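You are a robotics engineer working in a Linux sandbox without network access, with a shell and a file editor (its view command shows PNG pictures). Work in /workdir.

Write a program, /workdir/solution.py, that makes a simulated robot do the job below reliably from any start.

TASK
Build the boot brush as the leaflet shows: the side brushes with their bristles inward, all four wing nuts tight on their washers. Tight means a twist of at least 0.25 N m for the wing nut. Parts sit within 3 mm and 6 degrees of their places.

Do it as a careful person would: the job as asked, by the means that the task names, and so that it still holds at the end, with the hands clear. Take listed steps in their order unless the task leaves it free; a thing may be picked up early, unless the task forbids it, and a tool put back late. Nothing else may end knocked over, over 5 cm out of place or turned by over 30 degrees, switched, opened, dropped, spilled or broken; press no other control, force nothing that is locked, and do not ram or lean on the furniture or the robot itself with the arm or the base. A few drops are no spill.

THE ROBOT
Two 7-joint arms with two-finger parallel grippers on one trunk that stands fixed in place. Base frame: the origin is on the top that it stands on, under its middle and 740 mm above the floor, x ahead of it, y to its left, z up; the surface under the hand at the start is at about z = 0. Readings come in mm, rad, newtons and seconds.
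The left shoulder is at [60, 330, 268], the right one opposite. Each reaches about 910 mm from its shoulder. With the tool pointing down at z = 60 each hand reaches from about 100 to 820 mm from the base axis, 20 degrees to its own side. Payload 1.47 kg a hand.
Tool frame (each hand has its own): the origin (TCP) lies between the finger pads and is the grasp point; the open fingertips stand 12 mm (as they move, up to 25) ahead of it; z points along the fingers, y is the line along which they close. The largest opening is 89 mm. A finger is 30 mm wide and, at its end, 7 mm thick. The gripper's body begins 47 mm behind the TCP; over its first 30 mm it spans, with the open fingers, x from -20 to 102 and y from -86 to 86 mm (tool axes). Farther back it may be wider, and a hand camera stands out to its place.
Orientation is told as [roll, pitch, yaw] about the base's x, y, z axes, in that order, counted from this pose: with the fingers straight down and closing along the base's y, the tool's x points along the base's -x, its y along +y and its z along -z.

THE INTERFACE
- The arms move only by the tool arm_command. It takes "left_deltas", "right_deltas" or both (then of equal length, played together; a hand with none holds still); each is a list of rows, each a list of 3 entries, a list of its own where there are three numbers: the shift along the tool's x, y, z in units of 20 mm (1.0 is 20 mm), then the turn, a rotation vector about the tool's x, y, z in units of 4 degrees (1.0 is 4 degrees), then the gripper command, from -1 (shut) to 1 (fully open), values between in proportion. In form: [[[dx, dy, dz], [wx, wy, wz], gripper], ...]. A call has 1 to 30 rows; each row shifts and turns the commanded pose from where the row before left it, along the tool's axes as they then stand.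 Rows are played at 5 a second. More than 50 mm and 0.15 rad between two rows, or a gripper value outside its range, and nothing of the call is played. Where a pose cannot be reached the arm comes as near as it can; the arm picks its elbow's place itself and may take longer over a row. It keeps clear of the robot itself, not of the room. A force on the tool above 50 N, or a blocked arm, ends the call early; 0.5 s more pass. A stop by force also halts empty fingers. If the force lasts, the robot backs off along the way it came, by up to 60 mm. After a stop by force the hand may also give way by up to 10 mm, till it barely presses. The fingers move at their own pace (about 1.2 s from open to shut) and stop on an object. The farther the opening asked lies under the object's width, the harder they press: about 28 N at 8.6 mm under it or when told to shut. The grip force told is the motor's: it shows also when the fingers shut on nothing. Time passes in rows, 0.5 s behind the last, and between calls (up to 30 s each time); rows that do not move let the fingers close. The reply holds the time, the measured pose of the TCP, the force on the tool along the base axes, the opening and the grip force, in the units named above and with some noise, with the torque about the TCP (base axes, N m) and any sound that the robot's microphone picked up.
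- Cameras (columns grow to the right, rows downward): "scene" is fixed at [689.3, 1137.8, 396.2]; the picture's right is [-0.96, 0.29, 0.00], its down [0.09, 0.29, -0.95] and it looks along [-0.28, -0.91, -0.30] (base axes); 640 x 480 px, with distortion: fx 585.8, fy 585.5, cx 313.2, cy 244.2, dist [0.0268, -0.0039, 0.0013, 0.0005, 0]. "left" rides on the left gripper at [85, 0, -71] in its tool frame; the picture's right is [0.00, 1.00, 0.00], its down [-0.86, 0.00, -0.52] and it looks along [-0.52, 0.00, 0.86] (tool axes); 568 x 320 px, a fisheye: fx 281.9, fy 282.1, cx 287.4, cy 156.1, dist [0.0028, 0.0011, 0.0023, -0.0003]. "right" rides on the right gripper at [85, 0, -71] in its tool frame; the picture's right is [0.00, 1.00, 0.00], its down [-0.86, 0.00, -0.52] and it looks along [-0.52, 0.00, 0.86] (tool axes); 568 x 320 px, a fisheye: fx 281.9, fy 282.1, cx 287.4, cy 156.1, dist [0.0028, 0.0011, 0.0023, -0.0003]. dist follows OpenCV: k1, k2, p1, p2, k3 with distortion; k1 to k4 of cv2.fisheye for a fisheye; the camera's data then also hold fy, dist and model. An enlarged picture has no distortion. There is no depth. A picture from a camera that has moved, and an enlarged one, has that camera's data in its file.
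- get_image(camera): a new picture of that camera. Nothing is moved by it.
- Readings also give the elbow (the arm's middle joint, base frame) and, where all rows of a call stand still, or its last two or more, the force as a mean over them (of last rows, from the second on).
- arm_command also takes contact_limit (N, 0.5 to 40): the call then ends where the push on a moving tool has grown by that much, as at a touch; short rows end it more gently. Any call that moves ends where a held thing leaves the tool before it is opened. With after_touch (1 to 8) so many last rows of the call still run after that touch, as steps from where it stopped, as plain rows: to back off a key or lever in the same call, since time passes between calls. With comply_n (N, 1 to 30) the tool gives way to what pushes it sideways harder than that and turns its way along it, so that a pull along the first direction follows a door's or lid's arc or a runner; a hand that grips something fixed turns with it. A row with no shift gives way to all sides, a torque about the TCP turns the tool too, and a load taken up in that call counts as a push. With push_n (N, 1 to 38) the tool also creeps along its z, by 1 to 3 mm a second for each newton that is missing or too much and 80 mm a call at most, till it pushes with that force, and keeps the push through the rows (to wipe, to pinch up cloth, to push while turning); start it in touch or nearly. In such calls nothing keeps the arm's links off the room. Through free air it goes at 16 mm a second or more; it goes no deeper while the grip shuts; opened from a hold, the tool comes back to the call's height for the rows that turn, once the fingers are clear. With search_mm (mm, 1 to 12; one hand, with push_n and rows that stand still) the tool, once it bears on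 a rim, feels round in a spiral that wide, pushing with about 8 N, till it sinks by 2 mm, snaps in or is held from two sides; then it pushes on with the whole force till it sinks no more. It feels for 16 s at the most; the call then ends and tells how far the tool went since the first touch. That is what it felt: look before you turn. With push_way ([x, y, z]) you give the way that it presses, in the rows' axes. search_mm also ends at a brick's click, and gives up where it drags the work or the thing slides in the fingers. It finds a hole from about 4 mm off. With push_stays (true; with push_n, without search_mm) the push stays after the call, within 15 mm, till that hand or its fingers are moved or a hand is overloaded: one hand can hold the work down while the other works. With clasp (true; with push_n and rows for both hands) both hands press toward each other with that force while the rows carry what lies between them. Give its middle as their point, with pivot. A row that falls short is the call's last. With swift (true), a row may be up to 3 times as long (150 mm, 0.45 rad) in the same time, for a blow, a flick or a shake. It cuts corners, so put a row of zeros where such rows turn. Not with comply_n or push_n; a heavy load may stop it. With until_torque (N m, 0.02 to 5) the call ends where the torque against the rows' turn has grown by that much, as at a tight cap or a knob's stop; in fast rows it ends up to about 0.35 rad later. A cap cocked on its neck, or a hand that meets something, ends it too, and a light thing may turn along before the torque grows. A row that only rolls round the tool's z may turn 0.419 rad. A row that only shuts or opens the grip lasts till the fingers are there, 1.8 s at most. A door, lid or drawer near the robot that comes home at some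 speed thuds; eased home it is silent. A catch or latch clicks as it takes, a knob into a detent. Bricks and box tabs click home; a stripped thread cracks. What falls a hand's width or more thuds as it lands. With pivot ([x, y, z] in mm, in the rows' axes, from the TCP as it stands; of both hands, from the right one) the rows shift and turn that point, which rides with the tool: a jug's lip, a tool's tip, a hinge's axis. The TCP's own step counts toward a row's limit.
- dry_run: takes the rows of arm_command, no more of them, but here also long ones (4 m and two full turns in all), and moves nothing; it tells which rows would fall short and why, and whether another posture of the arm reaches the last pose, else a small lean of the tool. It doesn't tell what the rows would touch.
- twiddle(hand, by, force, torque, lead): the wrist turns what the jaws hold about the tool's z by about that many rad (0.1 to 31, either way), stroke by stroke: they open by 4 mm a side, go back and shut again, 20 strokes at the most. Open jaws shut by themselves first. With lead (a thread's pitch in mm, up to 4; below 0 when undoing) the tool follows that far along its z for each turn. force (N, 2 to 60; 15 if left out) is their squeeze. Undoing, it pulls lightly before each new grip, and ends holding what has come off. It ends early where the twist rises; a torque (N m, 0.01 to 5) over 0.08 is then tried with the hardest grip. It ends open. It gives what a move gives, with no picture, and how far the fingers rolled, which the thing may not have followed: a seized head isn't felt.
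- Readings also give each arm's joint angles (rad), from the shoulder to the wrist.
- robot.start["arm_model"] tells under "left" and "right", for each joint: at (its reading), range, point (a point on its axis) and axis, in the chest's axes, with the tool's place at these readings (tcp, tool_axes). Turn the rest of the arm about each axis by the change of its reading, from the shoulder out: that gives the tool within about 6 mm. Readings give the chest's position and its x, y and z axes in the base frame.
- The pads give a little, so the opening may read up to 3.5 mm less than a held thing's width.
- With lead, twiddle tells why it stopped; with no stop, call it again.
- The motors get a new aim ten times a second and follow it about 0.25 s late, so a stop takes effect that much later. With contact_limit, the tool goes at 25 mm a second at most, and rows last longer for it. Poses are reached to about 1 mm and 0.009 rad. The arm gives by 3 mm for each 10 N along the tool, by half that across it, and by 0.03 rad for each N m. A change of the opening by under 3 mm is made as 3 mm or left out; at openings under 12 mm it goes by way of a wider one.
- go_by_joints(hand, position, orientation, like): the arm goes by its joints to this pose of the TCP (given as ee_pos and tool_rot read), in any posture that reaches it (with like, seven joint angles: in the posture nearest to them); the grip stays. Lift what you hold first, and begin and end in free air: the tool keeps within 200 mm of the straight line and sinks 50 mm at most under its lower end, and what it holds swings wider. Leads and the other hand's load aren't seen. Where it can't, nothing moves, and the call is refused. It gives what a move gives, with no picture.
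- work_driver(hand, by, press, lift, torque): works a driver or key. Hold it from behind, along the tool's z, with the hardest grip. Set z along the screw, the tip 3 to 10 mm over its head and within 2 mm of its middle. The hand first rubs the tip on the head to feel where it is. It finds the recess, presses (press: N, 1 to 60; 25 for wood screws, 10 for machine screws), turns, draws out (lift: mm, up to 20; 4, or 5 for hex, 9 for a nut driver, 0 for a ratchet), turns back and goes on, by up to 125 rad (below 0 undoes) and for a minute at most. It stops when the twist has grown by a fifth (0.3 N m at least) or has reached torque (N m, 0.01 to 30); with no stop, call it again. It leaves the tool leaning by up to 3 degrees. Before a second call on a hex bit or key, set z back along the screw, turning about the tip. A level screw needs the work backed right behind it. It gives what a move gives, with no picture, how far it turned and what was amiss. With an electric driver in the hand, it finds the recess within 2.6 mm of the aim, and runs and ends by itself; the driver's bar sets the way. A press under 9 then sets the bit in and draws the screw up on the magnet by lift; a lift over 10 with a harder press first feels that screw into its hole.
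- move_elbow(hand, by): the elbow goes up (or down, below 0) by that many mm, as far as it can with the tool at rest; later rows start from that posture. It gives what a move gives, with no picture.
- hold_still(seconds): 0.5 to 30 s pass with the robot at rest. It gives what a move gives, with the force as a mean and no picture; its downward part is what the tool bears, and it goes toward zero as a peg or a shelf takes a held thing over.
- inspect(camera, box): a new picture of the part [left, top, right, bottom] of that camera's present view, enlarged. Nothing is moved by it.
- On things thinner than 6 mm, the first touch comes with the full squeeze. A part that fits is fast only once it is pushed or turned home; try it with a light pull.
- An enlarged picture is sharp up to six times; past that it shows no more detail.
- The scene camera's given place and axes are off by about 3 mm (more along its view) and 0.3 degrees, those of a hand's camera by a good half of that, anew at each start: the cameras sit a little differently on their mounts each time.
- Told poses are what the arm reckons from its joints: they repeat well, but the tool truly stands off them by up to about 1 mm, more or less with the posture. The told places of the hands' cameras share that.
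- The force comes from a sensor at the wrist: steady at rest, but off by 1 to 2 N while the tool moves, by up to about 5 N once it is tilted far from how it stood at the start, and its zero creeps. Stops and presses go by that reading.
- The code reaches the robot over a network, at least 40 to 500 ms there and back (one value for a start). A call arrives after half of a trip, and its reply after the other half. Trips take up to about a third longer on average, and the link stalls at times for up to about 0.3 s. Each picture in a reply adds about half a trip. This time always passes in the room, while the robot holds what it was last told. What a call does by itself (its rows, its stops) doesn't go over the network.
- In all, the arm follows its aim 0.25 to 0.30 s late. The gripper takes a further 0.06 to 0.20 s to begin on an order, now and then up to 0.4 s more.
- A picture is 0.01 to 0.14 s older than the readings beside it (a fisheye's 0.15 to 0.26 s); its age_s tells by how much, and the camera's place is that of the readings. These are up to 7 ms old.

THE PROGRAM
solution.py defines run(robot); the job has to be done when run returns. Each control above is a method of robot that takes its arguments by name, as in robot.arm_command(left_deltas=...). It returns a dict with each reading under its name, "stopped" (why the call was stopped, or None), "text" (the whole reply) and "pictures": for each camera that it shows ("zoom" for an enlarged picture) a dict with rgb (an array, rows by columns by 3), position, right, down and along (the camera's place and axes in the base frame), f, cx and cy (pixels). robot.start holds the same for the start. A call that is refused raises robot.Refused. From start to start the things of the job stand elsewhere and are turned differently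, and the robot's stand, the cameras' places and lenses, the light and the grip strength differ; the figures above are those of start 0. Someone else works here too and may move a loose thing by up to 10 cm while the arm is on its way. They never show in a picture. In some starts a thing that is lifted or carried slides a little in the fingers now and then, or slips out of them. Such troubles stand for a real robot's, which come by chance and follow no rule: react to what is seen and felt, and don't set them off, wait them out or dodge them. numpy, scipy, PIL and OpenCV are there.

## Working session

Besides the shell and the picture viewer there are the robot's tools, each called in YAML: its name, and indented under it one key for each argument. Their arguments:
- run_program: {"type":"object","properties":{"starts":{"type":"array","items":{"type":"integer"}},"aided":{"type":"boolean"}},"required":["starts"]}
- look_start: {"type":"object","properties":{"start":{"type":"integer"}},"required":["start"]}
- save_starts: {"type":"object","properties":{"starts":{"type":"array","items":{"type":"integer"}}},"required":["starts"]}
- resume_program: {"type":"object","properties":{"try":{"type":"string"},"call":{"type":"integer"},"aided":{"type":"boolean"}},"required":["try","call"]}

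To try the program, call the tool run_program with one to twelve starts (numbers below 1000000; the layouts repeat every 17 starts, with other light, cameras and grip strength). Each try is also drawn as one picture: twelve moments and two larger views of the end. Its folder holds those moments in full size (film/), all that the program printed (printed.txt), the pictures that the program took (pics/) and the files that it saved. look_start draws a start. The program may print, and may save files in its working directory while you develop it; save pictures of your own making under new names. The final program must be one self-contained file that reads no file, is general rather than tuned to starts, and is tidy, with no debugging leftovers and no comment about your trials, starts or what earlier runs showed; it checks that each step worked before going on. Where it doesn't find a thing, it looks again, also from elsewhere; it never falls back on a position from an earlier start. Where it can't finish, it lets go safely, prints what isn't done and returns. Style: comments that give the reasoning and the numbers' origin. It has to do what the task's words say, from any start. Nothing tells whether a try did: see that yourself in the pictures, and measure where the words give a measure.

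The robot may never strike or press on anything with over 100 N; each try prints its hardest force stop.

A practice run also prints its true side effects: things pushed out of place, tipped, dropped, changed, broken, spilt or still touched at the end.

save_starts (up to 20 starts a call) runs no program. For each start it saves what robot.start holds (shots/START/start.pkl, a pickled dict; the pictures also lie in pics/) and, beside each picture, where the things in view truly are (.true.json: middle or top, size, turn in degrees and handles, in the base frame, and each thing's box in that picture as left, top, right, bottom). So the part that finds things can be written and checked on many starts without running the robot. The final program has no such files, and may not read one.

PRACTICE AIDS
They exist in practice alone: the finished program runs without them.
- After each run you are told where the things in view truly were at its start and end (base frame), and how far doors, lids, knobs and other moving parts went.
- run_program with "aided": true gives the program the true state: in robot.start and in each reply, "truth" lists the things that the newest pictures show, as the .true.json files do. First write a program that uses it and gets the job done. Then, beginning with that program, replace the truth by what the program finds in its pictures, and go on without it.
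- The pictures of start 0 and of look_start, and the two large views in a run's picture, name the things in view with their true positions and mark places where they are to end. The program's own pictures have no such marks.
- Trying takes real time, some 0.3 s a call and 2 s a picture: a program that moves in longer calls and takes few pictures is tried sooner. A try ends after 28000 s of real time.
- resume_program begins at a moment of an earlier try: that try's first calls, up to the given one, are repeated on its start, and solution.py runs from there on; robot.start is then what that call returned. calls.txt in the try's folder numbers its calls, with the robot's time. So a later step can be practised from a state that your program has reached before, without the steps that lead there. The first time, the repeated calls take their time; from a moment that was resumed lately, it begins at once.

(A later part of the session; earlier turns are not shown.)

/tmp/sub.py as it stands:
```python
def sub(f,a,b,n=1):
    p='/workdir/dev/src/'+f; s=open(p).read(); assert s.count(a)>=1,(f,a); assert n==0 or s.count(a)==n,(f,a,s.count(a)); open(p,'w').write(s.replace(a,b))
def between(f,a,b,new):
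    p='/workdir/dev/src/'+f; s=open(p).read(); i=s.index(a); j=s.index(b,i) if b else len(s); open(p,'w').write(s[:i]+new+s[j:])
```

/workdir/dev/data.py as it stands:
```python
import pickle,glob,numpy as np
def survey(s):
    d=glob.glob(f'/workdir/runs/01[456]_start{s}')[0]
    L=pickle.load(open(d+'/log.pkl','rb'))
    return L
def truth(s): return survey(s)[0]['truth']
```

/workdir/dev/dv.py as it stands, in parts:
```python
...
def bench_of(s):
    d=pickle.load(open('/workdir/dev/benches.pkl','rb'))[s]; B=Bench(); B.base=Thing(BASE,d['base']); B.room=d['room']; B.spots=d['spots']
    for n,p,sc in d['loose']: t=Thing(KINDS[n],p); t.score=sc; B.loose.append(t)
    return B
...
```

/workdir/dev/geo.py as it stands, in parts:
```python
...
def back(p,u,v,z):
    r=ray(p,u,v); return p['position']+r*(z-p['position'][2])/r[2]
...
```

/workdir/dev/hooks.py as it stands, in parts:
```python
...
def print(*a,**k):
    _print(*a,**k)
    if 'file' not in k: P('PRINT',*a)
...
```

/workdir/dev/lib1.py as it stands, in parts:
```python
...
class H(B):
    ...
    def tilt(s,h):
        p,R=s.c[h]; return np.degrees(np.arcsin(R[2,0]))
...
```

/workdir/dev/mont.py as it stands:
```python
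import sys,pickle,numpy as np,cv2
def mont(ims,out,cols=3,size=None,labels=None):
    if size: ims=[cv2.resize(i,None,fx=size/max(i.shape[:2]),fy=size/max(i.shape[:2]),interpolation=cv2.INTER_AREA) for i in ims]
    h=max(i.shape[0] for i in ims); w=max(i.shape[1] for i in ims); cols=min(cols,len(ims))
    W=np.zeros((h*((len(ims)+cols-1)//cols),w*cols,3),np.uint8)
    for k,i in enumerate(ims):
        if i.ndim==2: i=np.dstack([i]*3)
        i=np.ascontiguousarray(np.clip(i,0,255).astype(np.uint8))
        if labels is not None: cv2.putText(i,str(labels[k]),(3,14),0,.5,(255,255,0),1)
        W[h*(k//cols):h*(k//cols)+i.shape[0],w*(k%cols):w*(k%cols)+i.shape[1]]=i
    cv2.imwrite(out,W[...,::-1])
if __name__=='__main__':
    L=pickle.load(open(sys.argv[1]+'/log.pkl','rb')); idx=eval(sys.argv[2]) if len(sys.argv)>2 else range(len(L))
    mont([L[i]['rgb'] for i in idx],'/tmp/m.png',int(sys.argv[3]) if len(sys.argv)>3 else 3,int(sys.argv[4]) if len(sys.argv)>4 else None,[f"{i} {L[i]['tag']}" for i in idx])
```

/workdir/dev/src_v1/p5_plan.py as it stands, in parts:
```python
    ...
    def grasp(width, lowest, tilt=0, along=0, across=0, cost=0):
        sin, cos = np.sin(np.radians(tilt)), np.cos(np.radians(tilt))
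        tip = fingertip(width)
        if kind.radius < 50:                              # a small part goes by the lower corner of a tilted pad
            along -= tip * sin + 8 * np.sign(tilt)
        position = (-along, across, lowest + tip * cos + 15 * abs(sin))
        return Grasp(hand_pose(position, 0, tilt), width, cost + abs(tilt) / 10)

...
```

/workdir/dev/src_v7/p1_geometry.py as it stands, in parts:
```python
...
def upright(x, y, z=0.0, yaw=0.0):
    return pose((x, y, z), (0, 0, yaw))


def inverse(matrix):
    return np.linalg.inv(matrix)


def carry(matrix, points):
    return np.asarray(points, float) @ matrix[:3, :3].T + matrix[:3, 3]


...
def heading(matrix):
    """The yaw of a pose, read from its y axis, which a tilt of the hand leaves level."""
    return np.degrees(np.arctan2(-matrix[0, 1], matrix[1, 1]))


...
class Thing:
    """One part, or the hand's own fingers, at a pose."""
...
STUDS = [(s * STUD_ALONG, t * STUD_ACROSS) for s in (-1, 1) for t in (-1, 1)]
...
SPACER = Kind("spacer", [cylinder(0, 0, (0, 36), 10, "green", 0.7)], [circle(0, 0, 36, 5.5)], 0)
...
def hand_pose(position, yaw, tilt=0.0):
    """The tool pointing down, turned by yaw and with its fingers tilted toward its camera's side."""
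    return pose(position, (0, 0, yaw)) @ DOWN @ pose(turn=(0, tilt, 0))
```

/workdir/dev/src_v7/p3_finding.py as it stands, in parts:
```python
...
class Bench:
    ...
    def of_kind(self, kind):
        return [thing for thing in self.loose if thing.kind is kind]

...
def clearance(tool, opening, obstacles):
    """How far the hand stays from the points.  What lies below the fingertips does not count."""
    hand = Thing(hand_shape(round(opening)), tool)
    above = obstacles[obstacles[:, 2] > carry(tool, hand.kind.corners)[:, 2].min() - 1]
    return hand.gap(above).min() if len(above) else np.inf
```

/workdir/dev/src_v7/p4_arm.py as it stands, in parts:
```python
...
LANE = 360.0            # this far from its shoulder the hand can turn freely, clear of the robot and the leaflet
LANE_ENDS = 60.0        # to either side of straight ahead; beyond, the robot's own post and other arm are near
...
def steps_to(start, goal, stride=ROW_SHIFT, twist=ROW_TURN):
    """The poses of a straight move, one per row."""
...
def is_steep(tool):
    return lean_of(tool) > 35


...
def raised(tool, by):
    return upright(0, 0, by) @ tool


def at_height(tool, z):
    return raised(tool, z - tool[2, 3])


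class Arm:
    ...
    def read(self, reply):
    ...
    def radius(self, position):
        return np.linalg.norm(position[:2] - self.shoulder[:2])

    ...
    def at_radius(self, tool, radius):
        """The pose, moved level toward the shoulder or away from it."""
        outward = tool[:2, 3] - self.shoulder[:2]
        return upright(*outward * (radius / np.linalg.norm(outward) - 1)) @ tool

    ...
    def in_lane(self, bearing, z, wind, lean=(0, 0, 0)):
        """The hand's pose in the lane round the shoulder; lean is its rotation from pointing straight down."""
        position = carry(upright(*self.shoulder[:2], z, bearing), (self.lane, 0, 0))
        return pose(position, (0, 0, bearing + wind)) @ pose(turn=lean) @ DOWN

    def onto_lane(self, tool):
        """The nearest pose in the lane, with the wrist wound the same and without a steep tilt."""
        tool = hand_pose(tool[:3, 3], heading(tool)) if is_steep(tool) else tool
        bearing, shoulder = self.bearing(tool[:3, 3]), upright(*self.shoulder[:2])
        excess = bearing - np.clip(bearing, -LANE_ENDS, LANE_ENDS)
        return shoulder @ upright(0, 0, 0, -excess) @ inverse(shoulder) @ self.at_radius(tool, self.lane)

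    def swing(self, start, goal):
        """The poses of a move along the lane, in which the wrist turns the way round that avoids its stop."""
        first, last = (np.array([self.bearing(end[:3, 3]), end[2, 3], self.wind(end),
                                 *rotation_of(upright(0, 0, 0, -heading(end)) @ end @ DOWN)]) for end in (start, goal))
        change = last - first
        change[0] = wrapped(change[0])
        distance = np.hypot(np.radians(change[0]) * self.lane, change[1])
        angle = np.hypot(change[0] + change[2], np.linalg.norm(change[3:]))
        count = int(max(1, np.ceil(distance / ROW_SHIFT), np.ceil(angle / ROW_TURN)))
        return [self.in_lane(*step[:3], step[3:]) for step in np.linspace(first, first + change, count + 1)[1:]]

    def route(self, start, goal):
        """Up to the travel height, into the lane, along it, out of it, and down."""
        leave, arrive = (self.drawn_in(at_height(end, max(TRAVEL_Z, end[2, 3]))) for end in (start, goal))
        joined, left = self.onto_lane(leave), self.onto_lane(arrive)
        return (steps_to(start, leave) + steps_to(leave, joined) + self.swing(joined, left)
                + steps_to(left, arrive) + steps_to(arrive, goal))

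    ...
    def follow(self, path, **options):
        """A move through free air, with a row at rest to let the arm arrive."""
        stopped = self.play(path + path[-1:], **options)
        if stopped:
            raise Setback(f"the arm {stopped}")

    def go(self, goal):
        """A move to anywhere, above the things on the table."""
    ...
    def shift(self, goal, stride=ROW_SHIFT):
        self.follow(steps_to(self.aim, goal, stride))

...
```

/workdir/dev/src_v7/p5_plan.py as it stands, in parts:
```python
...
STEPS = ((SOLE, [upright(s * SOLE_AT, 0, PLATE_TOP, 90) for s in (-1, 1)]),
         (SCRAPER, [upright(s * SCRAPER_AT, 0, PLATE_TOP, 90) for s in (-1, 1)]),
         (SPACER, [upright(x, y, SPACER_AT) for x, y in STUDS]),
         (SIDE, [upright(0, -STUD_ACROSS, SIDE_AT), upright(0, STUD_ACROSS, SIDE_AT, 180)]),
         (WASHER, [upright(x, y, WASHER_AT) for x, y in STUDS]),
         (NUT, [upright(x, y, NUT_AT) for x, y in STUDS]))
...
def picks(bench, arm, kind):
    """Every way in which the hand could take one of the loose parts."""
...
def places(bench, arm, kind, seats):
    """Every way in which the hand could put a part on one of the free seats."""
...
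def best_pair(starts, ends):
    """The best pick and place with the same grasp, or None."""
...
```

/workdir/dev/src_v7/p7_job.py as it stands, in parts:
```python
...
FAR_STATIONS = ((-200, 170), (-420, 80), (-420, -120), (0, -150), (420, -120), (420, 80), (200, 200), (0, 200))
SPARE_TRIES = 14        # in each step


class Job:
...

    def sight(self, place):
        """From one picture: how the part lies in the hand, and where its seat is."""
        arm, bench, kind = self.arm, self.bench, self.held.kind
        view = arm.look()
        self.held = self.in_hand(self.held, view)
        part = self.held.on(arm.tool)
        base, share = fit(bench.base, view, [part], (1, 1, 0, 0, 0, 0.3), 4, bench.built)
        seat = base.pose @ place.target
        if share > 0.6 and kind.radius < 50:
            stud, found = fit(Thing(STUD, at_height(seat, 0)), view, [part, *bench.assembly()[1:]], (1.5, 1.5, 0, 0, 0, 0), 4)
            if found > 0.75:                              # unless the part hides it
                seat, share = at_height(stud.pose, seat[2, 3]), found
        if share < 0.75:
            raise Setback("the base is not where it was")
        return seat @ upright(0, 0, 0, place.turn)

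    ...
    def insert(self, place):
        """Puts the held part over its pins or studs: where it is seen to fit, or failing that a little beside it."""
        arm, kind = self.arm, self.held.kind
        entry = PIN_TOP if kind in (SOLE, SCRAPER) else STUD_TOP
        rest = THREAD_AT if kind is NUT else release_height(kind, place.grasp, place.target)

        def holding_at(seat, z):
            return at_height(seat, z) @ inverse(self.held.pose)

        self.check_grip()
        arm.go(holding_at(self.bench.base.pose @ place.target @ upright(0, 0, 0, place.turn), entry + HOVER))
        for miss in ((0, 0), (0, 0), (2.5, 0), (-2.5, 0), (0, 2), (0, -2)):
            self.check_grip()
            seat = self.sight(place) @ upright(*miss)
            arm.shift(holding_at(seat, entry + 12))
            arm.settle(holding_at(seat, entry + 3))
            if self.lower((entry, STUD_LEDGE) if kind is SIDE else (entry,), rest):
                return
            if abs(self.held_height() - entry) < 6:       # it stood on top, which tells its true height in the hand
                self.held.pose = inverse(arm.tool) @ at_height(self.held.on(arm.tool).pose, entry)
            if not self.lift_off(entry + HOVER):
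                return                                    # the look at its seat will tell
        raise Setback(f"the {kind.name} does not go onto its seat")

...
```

```bash
cd /workdir; sed -n 1,60p dev/src/p1_geometry.py; sed -n 165,250p dev/src/p1_geometry.py; cat dev/src/p6_nut.py
```

```text
"""Builds the boot brush in the leaflet's order.

Every part has a small solid model.  The hand camera finds the parts by colour,
and those models are fitted to the edges in its pictures: on the table before a
grasp, in the fingers before a part is lowered, and on the base afterwards.

Lengths are in mm, forces in N, angles in degrees unless a name says otherwise.
A pose is a 4 x 4 matrix.
"""
import itertools
from collections import namedtuple
from contextlib import suppress
from functools import cached_property, lru_cache

import cv2
import numpy as np
from scipy import ndimage
from scipy.spatial import ConvexHull
from scipy.spatial.transform import Rotation


class Setback(Exception):
    """A step did not work out as planned."""


# --------------------------------------------------------------------------
# Poses and solids
# --------------------------------------------------------------------------

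def pose(shift=(0, 0, 0), turn=(0, 0, 0)):
    """The pose with this shift and this rotation vector."""
    matrix = np.eye(4)
    matrix[:3, :3] = Rotation.from_rotvec(turn, degrees=True).as_matrix()
    matrix[:3, 3] = shift
    return matrix


def upright(x, y, z=0.0, yaw=0.0):
    return pose((x, y, z), (0, 0, yaw))


def inverse(matrix):
    return np.linalg.inv(matrix)


def carry(matrix, points):
    return np.asarray(points, float) @ matrix[:3, :3].T + matrix[:3, 3]


def rotation_of(matrix):
    return Rotation.from_matrix(matrix[:3, :3]).as_rotvec(degrees=True)


def heading(matrix):
    """The yaw of a pose, read from its y axis, which a tilt of the hand leaves level."""
    return np.degrees(np.arctan2(-matrix[0, 1], matrix[1, 1]))


def nudged(matrix, step):
    """The pose shifted and turned about its own origin by six numbers in its own axes."""
class Thing:
    """One part, or the hand's own fingers, at a pose."""

    def __init__(self, kind, where):
        self.kind, self.pose = kind, where
        self.score = 0.5                                  # how clearly it was seen, 0 to 1

    def on(self, frame):
        """The same thing, with its pose taken as given in that frame."""
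        return Thing(self.kind, frame @ self.pose)

    @property
    def middle(self):
        return carry(self.pose, (0, 0, self.kind.height / 2))

    def gap(self, points):
        local = carry(inverse(self.pose), points)
        return np.min([solid.gap(local) for solid in self.kind.solids], axis=0)


PLATE_TOP, PIN_TOP, STUD_TOP = 22.0, 34.0, 131.3
STUD_LEDGE = 108.0                                       # measured by touch: a narrow hole catches on a stud here
SOLE_AT, SCRAPER_AT, PIN_ACROSS = 36.0, 100.0, 54.0      # pins: along and across the plate
STUD_ALONG, STUD_ACROSS = 95.0, 92.0
PINS = [(s * u, t * PIN_ACROSS) for u in (SOLE_AT, SCRAPER_AT) for s in (-1, 1) for t in (-1, 1)]
STUDS = [(s * STUD_ALONG, t * STUD_ACROSS) for s in (-1, 1) for t in (-1, 1)]

WING = ((7, 2), (15, 6), (19.7, 12), (19.7, 21), (19, 21.9), (14, 21.9), (7, 10))      # outline as (x, z)

BASE = Kind("base",
            [box((-135, 135), (-110, 110), (8, PLATE_TOP), "grey", 1.3)]
            + [cylinder(x, y, (PLATE_TOP, PIN_TOP), 3.9, "steel", 0.9) for x, y in PINS]
            + [cylinder(x, y, (PLATE_TOP, STUD_TOP), 3.9, "steel", 0.9) for x, y in STUDS],
            [], 180)
STUD = Kind("stud", [cylinder(0, 0, (PLATE_TOP, STUD_TOP), 4, "steel", 1)], [circle(0, 0, STUD_TOP, 3)], 0)
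SOLE = Kind("sole brush",
            [box((-65, 65), (-27, 27), (0, 16), "wood", 0.6), box((-46, 46), (-24, 24), (16, 43), "bristle")],
            [circle(s * PIN_ACROSS, 0, 16, 4.5) for s in (-1, 1)], 180)
SCRAPER = Kind("scraper",
               [box((-65, 65), (-13, 13), (0, 6), "steel", 0.5), box((-45, 45), (-3, 3), (6, 40), "steel", 0.7)],
               [circle(s * PIN_ACROSS, 0, 6, 4.5) for s in (-1, 1)], 180)
SPACER = Kind("spacer", [cylinder(0, 0, (0, 36), 10, "green", 0.7)], [circle(0, 0, 36, 5.5)], 0)
SIDE = Kind("side brush",                                # its bristles point along +y
            [box((-110, 110), (-13, 13), (0, 50), "wood", 0.6), box((-77, 77), (13, 42), (6, 44), "bristle")],
            [circle(s * STUD_ALONG, 0, 50, 4.5) for s in (-1, 1)], 360)
WASHER = Kind("washer", [cylinder(0, 0, (0, 8), 12, "steel", 0.7)], [circle(0, 0, 7, 4.5)], 0)
NUT = Kind("wing nut",
           [cylinder(0, 0, (0, 12), 9, "brass", 0.7)]
           + [Solid([(s * x, y, z) for x, z in WING for y in (-2.4, 2.4)], "brass") for s in (-1, 1)],
           [circle(0, 0, 11.3, 4.4)], 180)


def toppled(kind, symmetry, pitch=90, roll=0):
    """The kind as it lies when it has fallen over, with its top toward +x."""
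    turned = pose(turn=(0, pitch, 0)) @ upright(0, 0, 0, 90 + roll)
    corners = carry(turned, kind.corners)
    low, high = corners.min(0), corners.max(0)
    rest = upright(-(low[0] + high[0]) / 2, 0, -low[2]) @ turned
    solids = [Solid(carry(rest, solid.corners), solid.colour) for solid in kind.solids]
    bores = [rim * (1, 1, end) + (0, 0, 0.7 * (1 - end)) for rim in kind.rims for end in (0, 1)]
    return Kind("fallen " + kind.name, solids, [carry(rest, bore) for bore in bores], symmetry, pitch)


# The small parts may topple when they are dropped.  A nut then rolls on its hub, as far
# as its wings let it, or it tips on until both wings are on the table.
FALLEN = {SPACER: [toppled(SPACER, 180)],
          WASHER: [toppled(WASHER, 180)],
          NUT: [toppled(NUT, 360, roll=roll) for roll in (-20, -7, 7, 20)] + [toppled(NUT, 360, pitch=123)]}


# --------------------------------------------------------------------------
# The hand, in its tool frame
# --------------------------------------------------------------------------

FULL_OPENING = 88.8
DOWN = np.diag([-1.0, 1, -1, 1])                         # the pose from which the robot counts roll, pitch and yaw
LOOK_DOWN = 31.1                                         # the tilt at which the camera looks straight down
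CAMERA = pose((85, 0, -71), (0, -LOOK_DOWN, 0)) @ pose(turn=(0, 0, 90))      # axes: right, down, along


def fingertip(opening):
    """How far the fingertips stand ahead of the TCP: they swing on 52 mm links."""
    return np.sqrt(52.0 ** 2 - (opening / 2 - 9.7) ** 2) - 26.7


@lru_cache(maxsize=None)
# --------------------------------------------------------------------------
# Turning a wing nut down
# --------------------------------------------------------------------------

PITCH = 1.25            # M8
THREAD_AT = 124.0       # a nut slides this far down its stud before the thread takes
FIRST_WIND, LAST_WIND = 325.0, 45.0                      # the wrist's range; screwing on unwinds it
WINGS_CLEAR = 52.0      # the opening at which the fingers pass round the 40 mm wings
HUB_HOLD = 2.5 + fingertip(18)                           # the TCP over a nut's underside, with the pads on its hub
TIGHT = 0.48            # N m, well over the 0.25 asked; the pads are forced open from about 0.8 on


class Screwing:
    """Turns one nut with the wrist, half a turn at a time, after which the wings lie as before.

    The hand holds the nut by its hub, on its stud.
    """

    def __init__(self, arm):
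        self.arm, self.axis, self.z = arm, arm.tool[:2, 3], arm.tool[2, 3]

    def travel_left(self):
        return max(self.z - HUB_HOLD - NUT_AT, 0)

    def room(self):
        """How far the wrist can still turn."""
        return self.arm.wind(self.arm.aim) - LAST_WIND

    def turn(self, angle, per_row, **options):
        """Turns about the stud, clockwise from above if the angle is positive, and follows the thread down."""
        count = int(np.ceil(abs(angle) / per_row))
        drop = min(max(angle, 0) / 360 * PITCH, self.travel_left())
        self.z -= drop
        centre = upright(*self.arm.aim[:2, 3])
        return self.arm.play([centre @ upright(0, 0, -drop * share, -angle * share) @ inverse(centre) @ self.arm.aim
                              for share in np.arange(1, count + 1) / count], **options)

    def stroke(self, angle):
        """One stroke; tells whether the nut has met its washer.  A stop comes 0.3 s late, so the last are slow."""
        stopped = self.turn(angle, 20 if self.travel_left() > 2 else 6, until_torque=0.25)
        self.axis = (self.axis + self.arm.tool[:2, 3]) / 2            # the stud draws the hand toward its true axis
        return stopped or self.arm.torque[2] > 0.15

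    def regrip(self):
        """Lets go, winds back by half a turn and takes the hub again."""
        arm = self.arm
        arm.grip(WINGS_CLEAR)
        if self.turn(-180, 22.5):
            raise Setback("the hand caught on the wing nut")
        lack = np.append(self.axis, self.z) - arm.tool[:3, 3]
        arm.shift(hand_pose(arm.aim[:3, 3] + 0.6 * lack, heading(arm.aim)))
        self.close()

    def close(self):
        self.arm.grip(0)
        if not 15 < self.arm.opening < 26:
            raise Setback("the fingers did not close on the wing nut's hub")

    def tighten(self):
        """Turns on in small steps; tells whether the twist got to TIGHT.

        It grows by 0.02 N m a degree.  Under load single readings scatter by 0.1 N m, so six are averaged.
        """
        twists = [0.0] * 6
        while self.room() > -15:
            self.turn(2 if max(twists) > 0.1 else 4, 2)
            twists.append(self.arm.torque[2])
            self.arm.hold(self.arm.aim)
            twists.append(self.arm.torque[2])
            if np.mean(twists[-6:]) > TIGHT:
                return True
        return False

    def run(self):
        self.close()
        self.arm.play([raised(self.arm.aim, -1.2)])       # the thread takes under the light push that this makes
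        for _ in range(22):                               # the nut seats after a little over six turns
            if self.stroke(max(self.room(), 1)) and self.tighten():
                return
            self.regrip()
        raise Setback("the wing nut does not get tight")
```

```bash
cd /workdir; nproc; cat > dev/tover.py <<'E'
exec(open('/workdir/dev/dv.py').read())
import time
from multiprocessing import Pool
class FA(Arm):
    def __init__(s): s.side='left'; s.lane=LANE; s.shoulder=np.array([60,330,268.])
arm=FA()
def over(path,B):
    P=np.array([p[:3,3] for p in path]); P=np.vstack([np.linspace(a,b,10,endpoint=False) for a,b in zip(P,P[1:])]); L=np.abs(carry(inverse(B.base.pose),P))
    return ((L[:,0]<135)&(L[:,1]<110)).sum()/10, len(path)
def one(s):
    B=bench_of(s); out=[]; R=[]
    for kind,seats in STEPS:
        seats=list(seats)
        while seats and B.of_kind(kind):
            pr=best_pair(list(picks(B,arm,kind)),list(places(B,arm,kind,seats)))
            if not pr:
                out.append(f'!!{kind.name}'); B.loose=[t for t in B.loose if t.kind is not kind]; break
            p,q=pr; B.loose.remove(p.target); B.built.append(Thing(kind,q.target)); seats=[x for x in seats if x is not q.target]
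            o,n=over(arm.route(raised(p.tool,60),at_height(q.tool,205)),B)
            R.append((kind.name,o,n,p.worth-5*p.target.score,q.worth,p.grasp.cost)); out.append(f'{kind.name[:2]} {o:.0f}/{n}')
    return s,out,R
A=[]
for s,out,R in Pool(4).map(one,range(17)): print(s,' '.join(out)); A+=R
for k,_ in STEPS: print(k.name,np.mean([r[1:] for r in A if r[0]==k.name],0),np.min([r[3:5] for r in A if r[0]==k.name],0))
E
time python3 dev/tover.py
```

```text
2
0 so 5/13 so 7/14 sc 10/20 sc 17/33 sp 12/17 sp 12/20 sp 12/17 sp 13/23 si 10/20 si 18/36 wa 11/23 wa 10/21 wa 10/21 wa 10/23 wi 17/30 wi 23/39 wi 14/26 wi 8/38
1 so 5/13 so 6/13 sc 4/14 sc 6/15 sp 4/11 sp 7/16 sp 18/23 sp 11/16 si 18/35 si 10/20 wa 4/15 wa 11/22 wa 10/23 wa 10/23 wi 24/44 wi 14/25 wi 17/30 wi 8/35
2 so 7/15 so 7/13 sc 6/15 sc 6/18 sp 3/13 sp 11/19 sp 11/17 sp 10/16 si 8/19 wa 10/21 wa 3/12 wa 9/21 wa 9/21 wi 17/27 wi 16/27 wi 9/38 wi 27/44
3 so 5/13 so 6/13 sc 3/13 sc 5/15 sp 4/10 sp 8/15 sp 19/26 sp 10/18 si 18/34 si 9/19 wa 4/16 wa 11/22 wa 9/21 wa 10/24 wi 21/30 wi 15/26 wi 17/43 wi 8/39
4 so 5/14 so 6/13 sc 10/19 sc 8/17 sp 3/9 sp 11/21 sp 13/22 sp 14/20 si 21/35 si 10/19 wa 7/18 wa 9/22 wa 8/22 wa 12/25 wi 12/25 wi 17/24 wi 15/38 wi 10/43
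5 so 7/17 so 7/13 sc 5/14 sc 6/15 sp 5/13 sp 9/16 sp 14/22 sp 8/16 si 18/34 si 8/18 wa 10/21 wa 12/23 wa 10/21 wa 9/21 wi 14/25 wi 21/45 wi 8/36 wi 14/32
6 so 6/14 so 5/12 sc 10/19 sc 8/20 sp 4/12 sp 13/20 sp 14/20 sp 8/15 si 22/36 si 8/17 wa 7/18 wa 9/21 wa 8/19 wa 11/25 wi 19/30 wi 27/45 wi 16/26 wi 8/38
7 so 6/15 so 6/12 sc 10/19 sc 9/20 sp 11/18 sp 13/22 sp 13/21 sp 23/28 si 20/35 si 9/16 wa 10/21 wa 11/22 wa 9/21 wa 11/21 wi 25/47 wi 18/42 wi 18/29 wi 18/27
8 so 5/14 so 6/13 sc 4/14 sc 5/14 sp 10/16 sp 12/21 sp 16/24 sp 7/15 si 7/17 si 30/40 wa 11/18 wa 9/21 wa 9/22 wa 11/24 wi 17/27 wi 26/44 wi 17/43 wi 10/22
9 so 7/14 so 6/17 sc 10/19 sc 9/19 sp 10/19 sp 13/20 sp 9/15 sp 13/22 si 19/35 si 9/18 wa 7/20 wa 10/19 wa 8/21 wa 11/26 wi 14/23 wi 14/27 wi 15/25 wi 8/36
10 so 6/15 so 5/12 sc 10/19 sc 17/34 sp 10/16 sp 11/18 sp 19/27 sp 6/15 si 20/37 si 8/17 wa 9/21 wa 11/21 wa 9/18 wa 13/29 wi 19/30 wi 21/32 wi 15/44 wi 8/40
11 so 8/14 so 7/17 sc 10/19 sc 8/19 sp 3/10 sp 14/21 sp 12/21 sp 13/23 si 9/15 si 22/36 wa 10/19 wa 8/18 wa 10/22 wa 10/24 wi 18/29 wi 19/45 wi 24/38 wi 19/30
12 so 8/14 so 7/17 sc 10/19 sc 9/19 sp 14/20 sp 9/16 sp 8/15 sp 8/15 si 8/18 wa 3/15 wa 11/22 wa 3/13 wa 8/22 wi 19/30 wi 20/43 wi 8/37 wi 20/29
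13 so 9/15 so 7/15 sc 11/19 sc 8/19 sp 10/17 sp 17/23 sp 17/23 sp 8/15 si 20/35 si 8/17 wa 10/19 wa 12/23 wa 9/21 wa 11/25 wi 20/31 wi 13/24 wi 25/41 wi 9/39
14 so 8/15 so 7/17 sc 11/19 sc 8/19 sp 10/17 sp 20/28 sp 13/20 sp 8/15 si 7/15 si 31/40 wa 10/21 wa 11/23 wa 11/19 wa 9/22 wi 17/27 wi 19/42 wi 27/45 wi 12/24
15 so 5/15 so 6/12 sc 4/14 sc 4/13 sp 3/11 sp 12/19 sp 13/19 sp 13/21 si 18/35 si 8/14 wa 7/19 wa 10/19 wa 9/17 wa 10/25 wi 17/28 wi 20/26 wi 26/46 wi 8/40
16 so 8/15 so 7/17 sc 4/15 sc 5/15 sp 14/19 sp 7/15 sp 14/22 sp 12/21 si 16/33 si 9/19 wa 4/15 wa 11/23 wa 10/22 wa 11/24 wi 18/29 wi 26/44 wi 17/43 wi 12/24
sole brush [ 6.39 14.26  9.77  8.5   0.22] [3.12 6.99]
scraper [ 7.99 18.06  9.93  9.97  3.34] [8.93 9.55]
spacer [10.96 18.32  9.89  2.27  0.  ] [ 4.22 -2.87]
side brush [14.28 26.06  9.8   9.91  1.5 ] [8.88 9.47]
washer [ 9.23 20.91  9.18 10.    1.97] [-0.13 10.  ]
wing nut [16.59 34.12  9.84  6.46  0.16] [5.37 5.79]
real	1m52.576s
user	3m41.511s
sys	0m0.238s
```

```bash
cd /workdir; cat > /tmp/e1.py <<'E'
exec(open('/tmp/sub.py').read())
between('p5_plan.py','def best_pair(',None,'''def best_pair(starts, ends):
    """The best pick and place with the same grasp, or None.

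    The short way is preferred: a part that falls while it crosses the work is hard to get back.
    """
    def value(pair):
        pick, place = pair
        return pick.worth + place.worth - pick.grasp.cost - np.hypot(*pick.tool[:2, 3] - place.tool[:2, 3]) / 70

    return max(((pick, place) for pick in starts for place in ends if pick.grasp is place.grasp), key=value, default=None)


''')
E
python3 /tmp/e1.py; time python3 dev/tover.py
```

```text
0 so 5/13 so 7/14 sc 5/15 sc 8/33 sp 14/19 sp 9/14 sp 17/25 sp 7/16 si 10/20 si 17/35 wa 3/14 wa 7/19 wa 9/21 wa 4/20 wi 17/30 wi 16/41 wi 8/35 wi 13/27
1 so 5/13 so 6/13 sc 4/14 sc 6/15 sp 18/23 sp 4/11 sp 11/16 sp 7/16 si 10/20 si 18/35 wa 7/18 wa 3/15 wa 10/23 wa 4/17 wi 14/26 wi 17/42 wi 11/31 wi 8/35
2 so 7/15 so 7/13 sc 6/15 sc 6/18 sp 11/17 sp 4/11 sp 11/19 sp 9/18 si 8/19 wa 3/12 wa 9/21 wa 9/21 wa 4/19 wi 17/27 wi 9/38 wi 22/43 wi 16/28
3 so 5/13 so 6/13 sc 3/13 sc 5/15 sp 5/12 sp 19/26 sp 7/13 sp 10/18 si 9/19 si 17/35 wa 3/14 wa 7/19 wa 9/21 wa 4/18 wi 21/30 wi 15/26 wi 17/43 wi 8/39
4 so 5/14 so 6/13 sc 4/14 sc 4/13 sp 3/9 sp 13/19 sp 7/15 sp 8/18 si 7/15 si 34/43 wa 7/18 wa 3/16 wa 7/20 wa 4/16 wi 17/24 wi 10/43 wi 8/26 wi 15/38
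5 so 7/13 so 7/17 sc 5/14 sc 6/15 sp 5/13 sp 14/21 sp 8/17 sp 8/16 si 7/16 si 31/40 wa 3/14 wa 8/20 wa 10/21 wa 3/16 wi 14/25 wi 9/40 wi 19/41 wi 14/32
6 so 6/14 so 5/12 sc 4/13 sc 5/17 sp 10/16 sp 4/12 sp 13/20 sp 7/15 si 7/15 si 33/42 wa 3/14 wa 3/14 wa 8/21 wa 7/21 wi 17/27 wi 8/38 wi 20/31 wi 16/42
7 so 6/15 so 6/12 sc 4/13 sc 6/17 sp 20/25 sp 13/20 sp 8/17 sp 8/15 si 7/16 si 30/37 wa 3/14 wa 8/20 wa 3/13 wa 9/21 wi 23/32 wi 8/38 wi 19/46 wi 18/29
8 so 5/14 so 6/13 sc 4/14 sc 5/14 sp 12/18 sp 4/12 sp 9/18 sp 7/15 si 7/17 si 31/39 wa 10/17 wa 7/20 wa 3/15 wa 3/16 wi 17/27 wi 8/39 wi 12/27 wi 16/43
9 so 6/13 so 5/16 sc 5/14 sc 3/14 sp 3/9 sp 12/19 sp 8/16 sp 10/18 si 7/16 si 30/39 wa 3/13 wa 7/20 wa 8/21 wa 3/18 wi 12/22 wi 16/26 wi 8/36 wi 14/27
10 so 6/15 so 5/12 sc 4/13 sc 8/35 sp 12/18 sp 9/16 sp 9/17 sp 14/24 si 7/16 si 31/40 wa 3/12 wa 3/13 wa 7/19 wa 8/27 wi 19/30 wi 21/32 wi 15/44 wi 8/40
11 so 6/12 so 5/16 sc 6/14 sc 3/14 sp 3/10 sp 13/20 sp 9/18 sp 8/17 si 9/15 si 24/36 wa 3/12 wa 8/18 wa 10/22 wa 3/17 wi 18/29 wi 8/32 wi 19/45 wi 7/18
12 so 7/13 so 5/15 sc 6/15 sc 4/14 sp 16/22 sp 3/10 sp 9/16 sp 8/15 si 8/18 wa 3/13 wa 8/20 wa 10/21 wa 3/17 wi 18/28 wi 8/37 wi 20/43 wi 19/30
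13 so 6/12 so 6/14 sc 5/13 sc 6/16 sp 5/11 sp 17/23 sp 16/23 sp 8/15 si 7/16 si 30/39 wa 10/19 wa 3/14 wa 8/20 wa 3/17 wi 20/31 wi 8/36 wi 19/43 wi 13/25
14 so 6/13 so 6/16 sc 5/13 sc 6/16 sp 6/16 sp 9/16 sp 8/15 sp 8/15 si 7/15 si 30/38 wa 3/11 wa 3/15 wa 10/21 wa 8/22 wi 17/27 wi 8/37 wi 19/44 wi 18/30
15 so 5/15 so 6/12 sc 4/14 sc 4/13 sp 3/11 sp 13/19 sp 7/15 sp 14/21 si 8/14 si 18/35 wa 3/12 wa 7/19 wa 9/19 wa 3/17 wi 20/26 wi 17/28 wi 17/45 wi 8/40
16 so 6/13 so 5/15 sc 4/15 sc 5/15 sp 16/21 sp 7/15 sp 4/12 sp 8/16 si 9/19 si 22/41 wa 7/18 wa 3/14 wa 9/22 wa 4/17 wi 18/29 wi 9/40 wi 17/43 wi 14/29
sole brush [ 5.83 13.71  9.77  8.5   0.22] [3.12 6.99]
scraper [ 4.95 15.59  9.93  9.97  3.34] [8.93 9.55]
spacer [ 9.37 16.68  9.89  2.27  0.  ] [ 4.22 -2.87]
side brush [16.55 26.88  9.69  9.9   1.5 ] [8.88 9.52]
washer [ 5.73 17.63  9.18 10.    1.97] [-0.13 10.  ]
wing nut [14.55 33.84  9.84  6.46  0.16] [5.37 5.79]
real	1m42.703s
user	3m21.580s
sys	0m0.257s
```

```bash
cd /workdir; cat > /tmp/e2.py <<'E'
exec(open('/tmp/sub.py').read())
between('p4_arm.py','    def onto_lane(','    def swing(','''    def swung(self, tool, angle):
        """The pose, turned about the shoulder, which changes nothing for the rest of the arm."""
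        shoulder = upright(*self.shoulder[:2])
        return shoulder @ upright(0, 0, 0, angle) @ inverse(shoulder) @ tool

    def onto_lane(self, tool):
        """The nearest pose in the lane, with the wrist wound the same and without a steep tilt."""
        tool = hand_pose(tool[:3, 3], heading(tool)) if is_steep(tool) else tool
        bearing = self.bearing(tool[:3, 3])
        return self.swung(self.at_radius(tool, self.lane), np.clip(bearing, -LANE_ENDS, LANE_ENDS) - bearing)

''')
sub('p7_job.py','''    def sight(self, place):''','''    def bring(self, goal):
        """Carries the held part there.  A small one comes in from the side, as it could fall into the gaps of the work."""
        arm = self.arm
        beside = arm.swung(goal, np.copysign(ASIDE, arm.bearing(goal[:3, 3]) - arm.bearing(self.middle)))
        if self.held.kind.radius < 50 and clearance(beside, self.width, self.bench.room) > 20:
            arm.go(beside)
            arm.shift(goal)
        else:
            arm.go(goal)

    def sight(self, place):''')
sub('p7_job.py','''        arm.go(holding_at(self.bench.base.pose''','''        self.bring(holding_at(self.bench.base.pose''')
sub('p7_job.py','''SPARE_TRIES = 14        # in each step
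''','''SPARE_TRIES = 14        # in each step
ASIDE = 18.0            # this far round the shoulder from a stud, the hand is well past the end of the plate
''')
E
python3 /tmp/e2.py
python3 - <<'E'
s=open('/workdir/dev/tover.py').read()
s=s.replace("o,n=over(arm.route(raised(p.tool,60),at_height(q.tool,205)),B)","""g=at_height(q.tool,205 if kind is not SPACER else 225); b=arm.swung(g,np.copysign(ASIDE,arm.bearing(g[:3,3])-arm.bearing(B.base.middle))); c=clearance(b,20,B.room); use=kind.radius<50 and c>20
            o,n=over(arm.route(raised(p.tool,60),b)+steps_to(b,g) if use else arm.route(raised(p.tool,60),g),B)
            if kind.radius<50:
                if c<45: out.append(f'[c{c:.0f}/{clearance(g,20,B.room):.0f}]')
                if np.prod(carry(inverse(B.base.pose),[p.tool[:3,3],q.tool[:3,3]])[:,0])<0: out.append('X')
                if abs(arm.bearing(b[:3,3]))>55: out.append(f'b{arm.bearing(b[:3,3]):.0f}')""")
open('/workdir/dev/tover.py','w').write(s)
E
time python3 dev/tover.py
```

```text
0 so 5/13 so 7/14 sc 5/15 sc 8/33 sp 10/22 sp 4/20 sp 9/30 sp 2/17 si 10/20 si 17/35 wa 0/16 wa 2/19 wa 4/23 wa 1/22 wi 12/36 wi 2/41 wi 1/37 wi 1/32
1 so 5/13 so 6/13 sc 4/14 sc 6/15 sp 13/25 sp 1/14 sp 6/21 sp 2/16 si 10/20 si 18/35 wa 2/18 wa 0/20 wa 4/25 wa 1/18 wi 15/33 wi 2/42 wi 0/36 wi 1/36
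2 so 7/15 so 7/13 sc 6/15 sc 6/18 sp 10/21 sp 2/16 sp 7/24 sp 5/18 si 8/19 wa 0/14 wa 5/21 wa 5/23 wa 1/19 wi 18/33 wi 1/39 wi 10/44 wi 1/33
3 so 5/13 so 6/13 sc 3/13 sc 5/15 sp 1/16 sp 15/28 sp 2/17 sp 5/23 si 9/19 si 17/35 wa 0/17 wa 2/19 wa 3/23 wa 1/19 wi 20/36 wi 1/31 wi 2/43 wi 1/41
4 so 5/14 so 6/13 sc 4/14 sc 4/13 sp 1/14 sp 9/21 sp 2/15 sp 2/23 si 7/15 si 34/43 wa 2/19 wa 1/18 wa 2/22 wa 1/22 wi 17/30 wi 1/44 wi 1/31 wi 2/38
5 so 7/13 so 7/17 sc 5/14 sc 6/15 sp 1/18 sp 10/22 sp 5/22 sp 10/22 si 7/16 si 31/40 wa 0/16 wa 4/20 wa 5/23 wa 1/16 wi 15/31 wi 1/41 wi 5/42 wi 0/37
6 so 6/14 so 5/12 sc 4/13 sc 5/17 sp 8/20 sp 1/18 sp 8/26 sp 2/15 si 7/15 si 33/42 wa 1/16 wa 1/18 wa 2/23 wa 2/21 wi 18/34 wi 1/38 wi 1/37 wi 2/43
7 so 6/15 so 6/12 sc 4/13 sc 6/17 sp 8/27 sp 8/21 sp 4/22 sp 2/16 si 7/16 si 30/37 wa 0/16 wa 2/20 wa 1/15 wa 4/22 wi 23/38 wi 1/39 wi 2/46 wi 1/35
8 so 5/14 so 6/13 sc 4/14 sc 5/14 sp 8/20 sp 1/14 sp 5/23 sp 2/16 si 7/17 si 31/39 wa 6/19 wa 2/20 wa 1/18 wa 1/18 wi 18/34 wi 1/40 wi 1/32 wi 2/43
9 so 6/13 so 5/16 sc 5/14 sc 3/14 sp 1/13 sp 8/21 sp 2/16 sp 6/23 si 7/16 si 30/39 wa 0/18 wa 2/20 wa 4/23 wa 1/20 wi 2/23 wi 16/32 wi 1/37 wi 0/32
10 so 6/15 so 5/12 sc 4/13 sc 8/35 sp 7/20 X sp 9/23 sp 2/17 X sp 11/29 si 7/16 si 31/40 wa 1/13 wa 1/17 wa 1/21 wa 2/27 wi 18/37 wi 3/37 wi 2/45 wi 1/42
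11 so 6/12 so 5/16 sc 6/14 sc 3/14 sp 1/13 sp 10/22 sp 5/23 sp 2/17 si 9/15 si 24/36 wa 0/15 wa 2/18 wa 4/23 wa 1/21 wi 18/35 wi 1/34 wi 2/46 wi 5/23
12 so 7/13 so 5/15 sc 6/15 sc 4/14 sp 13/24 sp 1/14 sp 6/21 sp 3/17 si 8/18 wa 0/15 wa 3/20 wa 5/23 wa 1/18 wi 19/34 wi 1/38 wi 4/44 wi 2/36
13 so 6/12 so 6/14 sc 5/13 sc 6/16 sp 4/17 sp 13/25 sp 10/29 sp 2/15 si 7/16 si 30/39 wa 5/20 wa 0/17 wa 2/20 wa 1/17 wi 22/38 wi 1/37 wi 2/44 wi 0/30
14 so 6/13 so 6/16 sc 5/13 sc 6/16 sp 1/17 sp 6/19 sp 5/20 sp 2/16 si 7/15 si 30/38 wa 1/12 wa 0/17 wa 5/22 wa 2/22 wi 17/33 wi 1/38 wi 2/45 wi 6/36
15 so 5/15 so 6/12 sc 4/14 sc 4/13 sp 1/16 sp 8/20 sp 2/15 sp 9/26 si 8/14 si 18/35 wa 0/17 wa 2/20 wa 4/21 wa 1/19 wi 21/33 wi 9/34 wi 2/45 wi 1/42
16 so 6/13 so 5/15 sc 4/15 sc 5/15 sp 11/23 sp 2/17 sp 1/15 sp 4/21 si 9/19 si 22/41 wa 2/18 wa 0/17 wa 4/24 wa 1/19 wi 14/35 wi 1/42 wi 2/43 wi 0/34
sole brush [ 5.83 13.71  9.77  8.5   0.22] [3.12 6.99]
scraper [ 4.95 15.59  9.93  9.97  3.34] [8.93 9.55]
spacer [ 5.22 19.81  9.89  2.27  0.  ] [ 4.22 -2.87]
side brush [16.55 26.88  9.69  9.9   1.5 ] [8.88 9.52]
washer [ 1.92 19.29  9.18 10.    1.97] [-0.13 10.  ]
wing nut [ 5.82 37.21  9.84  6.46  0.16] [5.37 5.79]
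real	1m40.511s
user	3m17.724s
sys	0m0.238s
```

```bash
cd /workdir; cat > /tmp/t3.py <<'E'
exec(open('/workdir/dev/tover.py').read().split('def one')[0])
for s in (7,2,13):
    B=bench_of(s); Bi=inverse(B.base.pose); print(s,'shoulder',carry(Bi,arm.shoulder).round(),'bearing',arm.bearing(B.base.middle))
    print([(t.kind.name[:2],*carry(Bi,t.middle)[:2].round().astype(int).tolist(),round(arm.bearing(t.middle)-arm.bearing(B.base.middle))) for t in B.loose if t.kind.radius<50])
    print([(x,y,round(arm.bearing(carry(B.base.pose,(x,y,0)))-arm.bearing(B.base.middle)),round(arm.radius(carry(B.base.pose,(x,y,0))))) for x,y in STUDS])
    print([(b,*carry(Bi,arm.in_lane(arm.bearing(B.base.middle)+b,0,0)[:3,3])[:2].round().tolist()) for b in (-40,-30,-20,20,30,40)])
E
python3 /tmp/t3.py
```

```text
7 shoulder [-169.  286.  268.] bearing -14.521352096813635
[('wi', 359, -56, 26), ('wa', 356, 31, 33), ('wa', 311, 149, 43), ('sp', 201, -97, 13), ('sp', 278, -84, 20), ('wi', 277, -227, 10), ('sp', -68, -142, -17), ('sp', -232, -71, -41), ('wi', -378, -5, -66), ('wi', -292, -97, -48), ('wa', -328, 101, -71), ('wa', -319, -46, -55)]
[(-95.0, -92.0, -19, 386), (-95.0, 92.0, -10, 208), (95.0, -92.0, 4, 461), (95.0, 92.0, 23, 328)]
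[(-40, -228.0, -69.0), (-30, -166.0, -74.0), (-20, -103.0, -68.0), (20, 109.0, 58.0), (30, 144.0, 110.0), (40, 170.0, 167.0)]
2 shoulder [-209.  260.  268.] bearing -12.701039394712353
[('wi', 365, 2, 27), ('wa', 331, 97, 34), ('sp', 241, -76, 14), ('wi', 344, -46, 22), ('wa', 234, 178, 41), ('sp', 94, -167, -4), ('sp', -94, -198, -25), ('sp', -263, -166, -46), ('wi', -325, -159, -54), ('wi', -331, -95, -58), ('wa', -238, 81, -48), ('wa', -363, 75, -79)]
[(-95.0, -92.0, -21, 370), (-95.0, 92.0, -5, 203), (95.0, -92.0, 2, 465), (95.0, 92.0, 22, 347)]
[(-40, -216.0, -100.0), (-30, -154.0, -96.0), (-20, -93.0, -81.0), (20, 99.0, 74.0), (30, 126.0, 130.0), (40, 144.0, 190.0)]
13 shoulder [-173.  285.  268.] bearing -14.21940634641386
[('wi', 342, -89, 23), ('wi', 368, -38, 28), ('wa', 336, 91, 38), ('sp', 208, -100, 13), ('wa', 284, -72, 21), ('sp', 118, -188, 0), ('sp', -64, -156, -17), ('sp', -214, -108, -37), ('wi', -311, -99, -51), ('wi', -310, -41, -54), ('wa', -335, 94, -72), ('wa', -287, 161, -74)]
[(-95.0, -92.0, -20, 385), (-95.0, 92.0, -9, 208), (95.0, -92.0, 4, 462), (95.0, 92.0, 23, 330)]
[(-40, -227.0, -71.0), (-30, -165.0, -75.0), (-20, -102.0, -68.0), (20, 108.0, 59.0), (30, 143.0, 112.0), (40, 168.0, 169.0)]
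```

```bash
cd /workdir; cat > /tmp/e3.py <<'E'
exec(open('/tmp/sub.py').read())
between('p7_job.py','    def bring(','    def sight(','''    def bring(self, goal):
        """Carries the held part there.  A small one comes in from the side, as it could fall into the gaps of the work."""
        arm = self.arm
        here, there = (arm.bearing(tool[:3, 3]) - arm.bearing(self.middle) for tool in (arm.tool, goal))
        swing = np.copysign(ASIDE, here) - there
        way_in = [arm.swung(goal, angle) for angle in np.linspace(swing, 0, int(abs(swing) / 4) + 2)]
        if self.held.kind.radius < 50 and all(clearance(tool, self.width, self.bench.room) > 20 for tool in way_in):
            arm.go(way_in[0])
            arm.follow(way_in)
        else:
            arm.go(goal)

''')
sub('p7_job.py','''ASIDE = 18.0            # this far round the shoulder from a stud, the hand is well past the end of the plate
''','''ASIDE = 36.0            # this far round the shoulder from the base's middle, the hand is past the end of the plate
''')
E
python3 /tmp/e3.py
python3 - <<'E'
s=open('/workdir/dev/tover.py').read()
i=s.index("b=arm.swung(g,"); j=s.index("            if kind.radius<50:")
s=s[:i]+"""h,t=(arm.bearing(x[:3,3])-arm.bearing(B.base.middle) for x in(p.tool,g)); sw=np.copysign(ASIDE,h)-t; W=[arm.swung(g,a) for a in np.linspace(sw,0,int(abs(sw)/4)+2)]; b=W[0]; c=min(clearance(w,20,B.room) for w in W); use=kind.radius<50 and c>20
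            o,n=over(arm.route(raised(p.tool,60),b)+W if use else arm.route(raised(p.tool,60),g),B)
"""+s[j:]
open('/workdir/dev/tover.py','w').write(s)
E
time python3 dev/tover.py
```

```text
0 so 5/13 so 7/14 sc 5/15 sc 8/33 sp 9/29 sp 4/22 sp 11/32 sp 3/21 si 10/20 si 17/35 wa 1/17 wa 3/23 wa 1/26 wa 2/24 wi 1/43 wi 3/45 wi 2/39 wi 1/35
1 so 5/13 so 6/13 sc 4/14 sc 6/15 sp 9/29 sp 2/16 sp 7/23 sp 3/20 si 10/20 si 18/35 wa 3/22 wa 1/21 wa 1/28 wa 2/21 wi 3/39 wi 3/46 wi 1/38 wi 2/38
2 so 7/15 so 7/13 sc 6/15 sc 6/18 sp 10/33 sp 3/18 sp 8/26 sp 3/22 si 8/19 wa 1/16 wa 3/25 wa 2/27 wa 2/22 wi 8/42 wi 2/41 wi 3/48 wi 1/34
3 so 5/13 so 6/13 sc 3/13 sc 5/15 sp 2/18 sp 8/31 sp 3/23 sp 6/25 si 9/19 si 17/35 wa 1/18 wa 3/23 wa 1/26 wa 2/21 wi 6/44 wi 1/34 wi 3/47 wi 2/43
4 so 5/14 so 6/13 sc 4/14 sc 4/13 sp 2/16 sp 7/26 sp 3/20 sp 3/25 si 7/15 si 34/43 wa 3/23 wa 1/19 wa 2/29 wa 2/24 wi 9/37 wi 2/46 wi 1/32 wi 3/43
5 so 7/13 so 7/17 sc 5/14 sc 6/15 sp 2/20 sp 6/27 sp 6/24 sp 7/29 si 7/16 si 31/40 wa 1/18 wa 3/24 wa 2/27 wa 2/18 wi 8/40 wi 2/43 wi 3/46 wi 1/39
6 so 6/14 so 5/12 sc 4/13 sc 5/17 sp 8/27 sp 2/21 sp 9/26 sp 3/20 si 7/15 si 33/42 wa 1/17 wa 2/21 wa 2/26 wa 3/24 wi 8/40 wi 2/41 wi 2/37 wi 3/46
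7 so 6/15 so 6/12 sc 4/13 sc 6/17 sp 9/29 sp 6/26 sp 5/24 sp 3/20 si 7/16 si 30/37 wa 1/17 wa 3/25 wa 2/17 wa 2/25 wi 17/45 wi 2/41 wi 3/50 wi 2/37
8 so 5/14 so 6/13 sc 4/14 sc 5/14 sp 6/25 sp 2/16 sp 7/25 sp 3/21 si 7/17 si 31/39 wa 6/26 wa 3/25 wa 1/20 wa 2/20 wi 8/41 wi 2/43 wi 1/34 wi 3/47
9 so 6/13 so 5/16 sc 5/14 sc 3/14 sp 2/15 sp 7/26 sp 3/20 sp 7/25 si 7/16 si 30/39 wa 1/19 wa 3/24 wa 2/27 wa 2/23 wi 3/28 wi 10/40 wi 2/40 wi 1/35
10 so 6/15 so 5/12 sc 4/13 sc 8/35 sp 6/26 X sp 16/33 sp 3/21 X sp 12/32 si 7/16 si 31/40 wa 2/16 wa 1/18 wa 2/24 wa 3/31 wi 8/44 wi 4/39 wi 3/49 wi 2/44
11 so 6/12 so 5/16 sc 6/14 sc 3/14 sp 2/15 sp 6/26 sp 6/25 sp 3/21 si 9/15 si 24/36 wa 1/17 wa 3/25 wa 2/27 wa 2/24 wi 12/42 wi 2/37 wi 3/49 wi 6/24
12 so 7/13 so 5/15 sc 6/15 sc 4/14 sp 9/29 sp 2/15 sp 7/23 sp 3/24 si 8/18 wa 1/17 wa 3/25 wa 2/27 wa 2/20 wi 11/42 wi 2/40 wi 3/48 wi 2/38
13 so 6/12 so 6/14 sc 5/13 sc 6/16 sp 4/18 sp 9/28 sp 12/30 sp 3/21 si 7/16 si 30/39 wa 4/26 wa 1/18 wa 3/25 wa 2/20 wi 10/46 wi 2/40 wi 3/47 wi 1/32
14 so 6/13 so 6/16 sc 5/13 sc 6/16 sp 2/19 sp 6/27 sp 6/22 sp 3/21 si 7/15 si 30/38 wa 2/14 wa 1/18 wa 2/26 wa 3/25 wi 10/41 wi 2/40 wi 3/48 wi 9/37
15 so 5/15 so 6/12 sc 4/14 sc 4/13 sp 2/18 sp 7/25 sp 3/20 sp 11/28 si 8/14 si 18/35 wa 1/19 wa 3/23 wa 2/24 wa 2/21 wi 14/40 wi 11/36 wi 3/49 wi 2/44
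16 so 6/13 so 5/15 sc 4/15 sc 5/15 sp 9/29 sp 3/23 sp 2/17 sp 4/23 si 9/19 si 22/41 wa 3/22 wa 1/18 wa 1/28 wa 2/21 wi 1/43 wi 2/44 wi 3/47 wi 1/37
sole brush [ 5.83 13.71  9.77  8.5   0.22] [3.12 6.99]
scraper [ 4.95 15.59  9.93  9.97  3.34] [8.93 9.55]
spacer [ 5.36 23.53  9.89  2.27  0.  ] [ 4.22 -2.87]
side brush [16.55 26.88  9.69  9.9   1.5 ] [8.88 9.52]
washer [ 1.88 22.31  9.18 10.    1.97] [-0.13 10.  ]
wing nut [ 3.94 41.09  9.84  6.46  0.16] [5.37 5.79]
real	1m56.555s
user	3m49.336s
sys	0m0.168s
```

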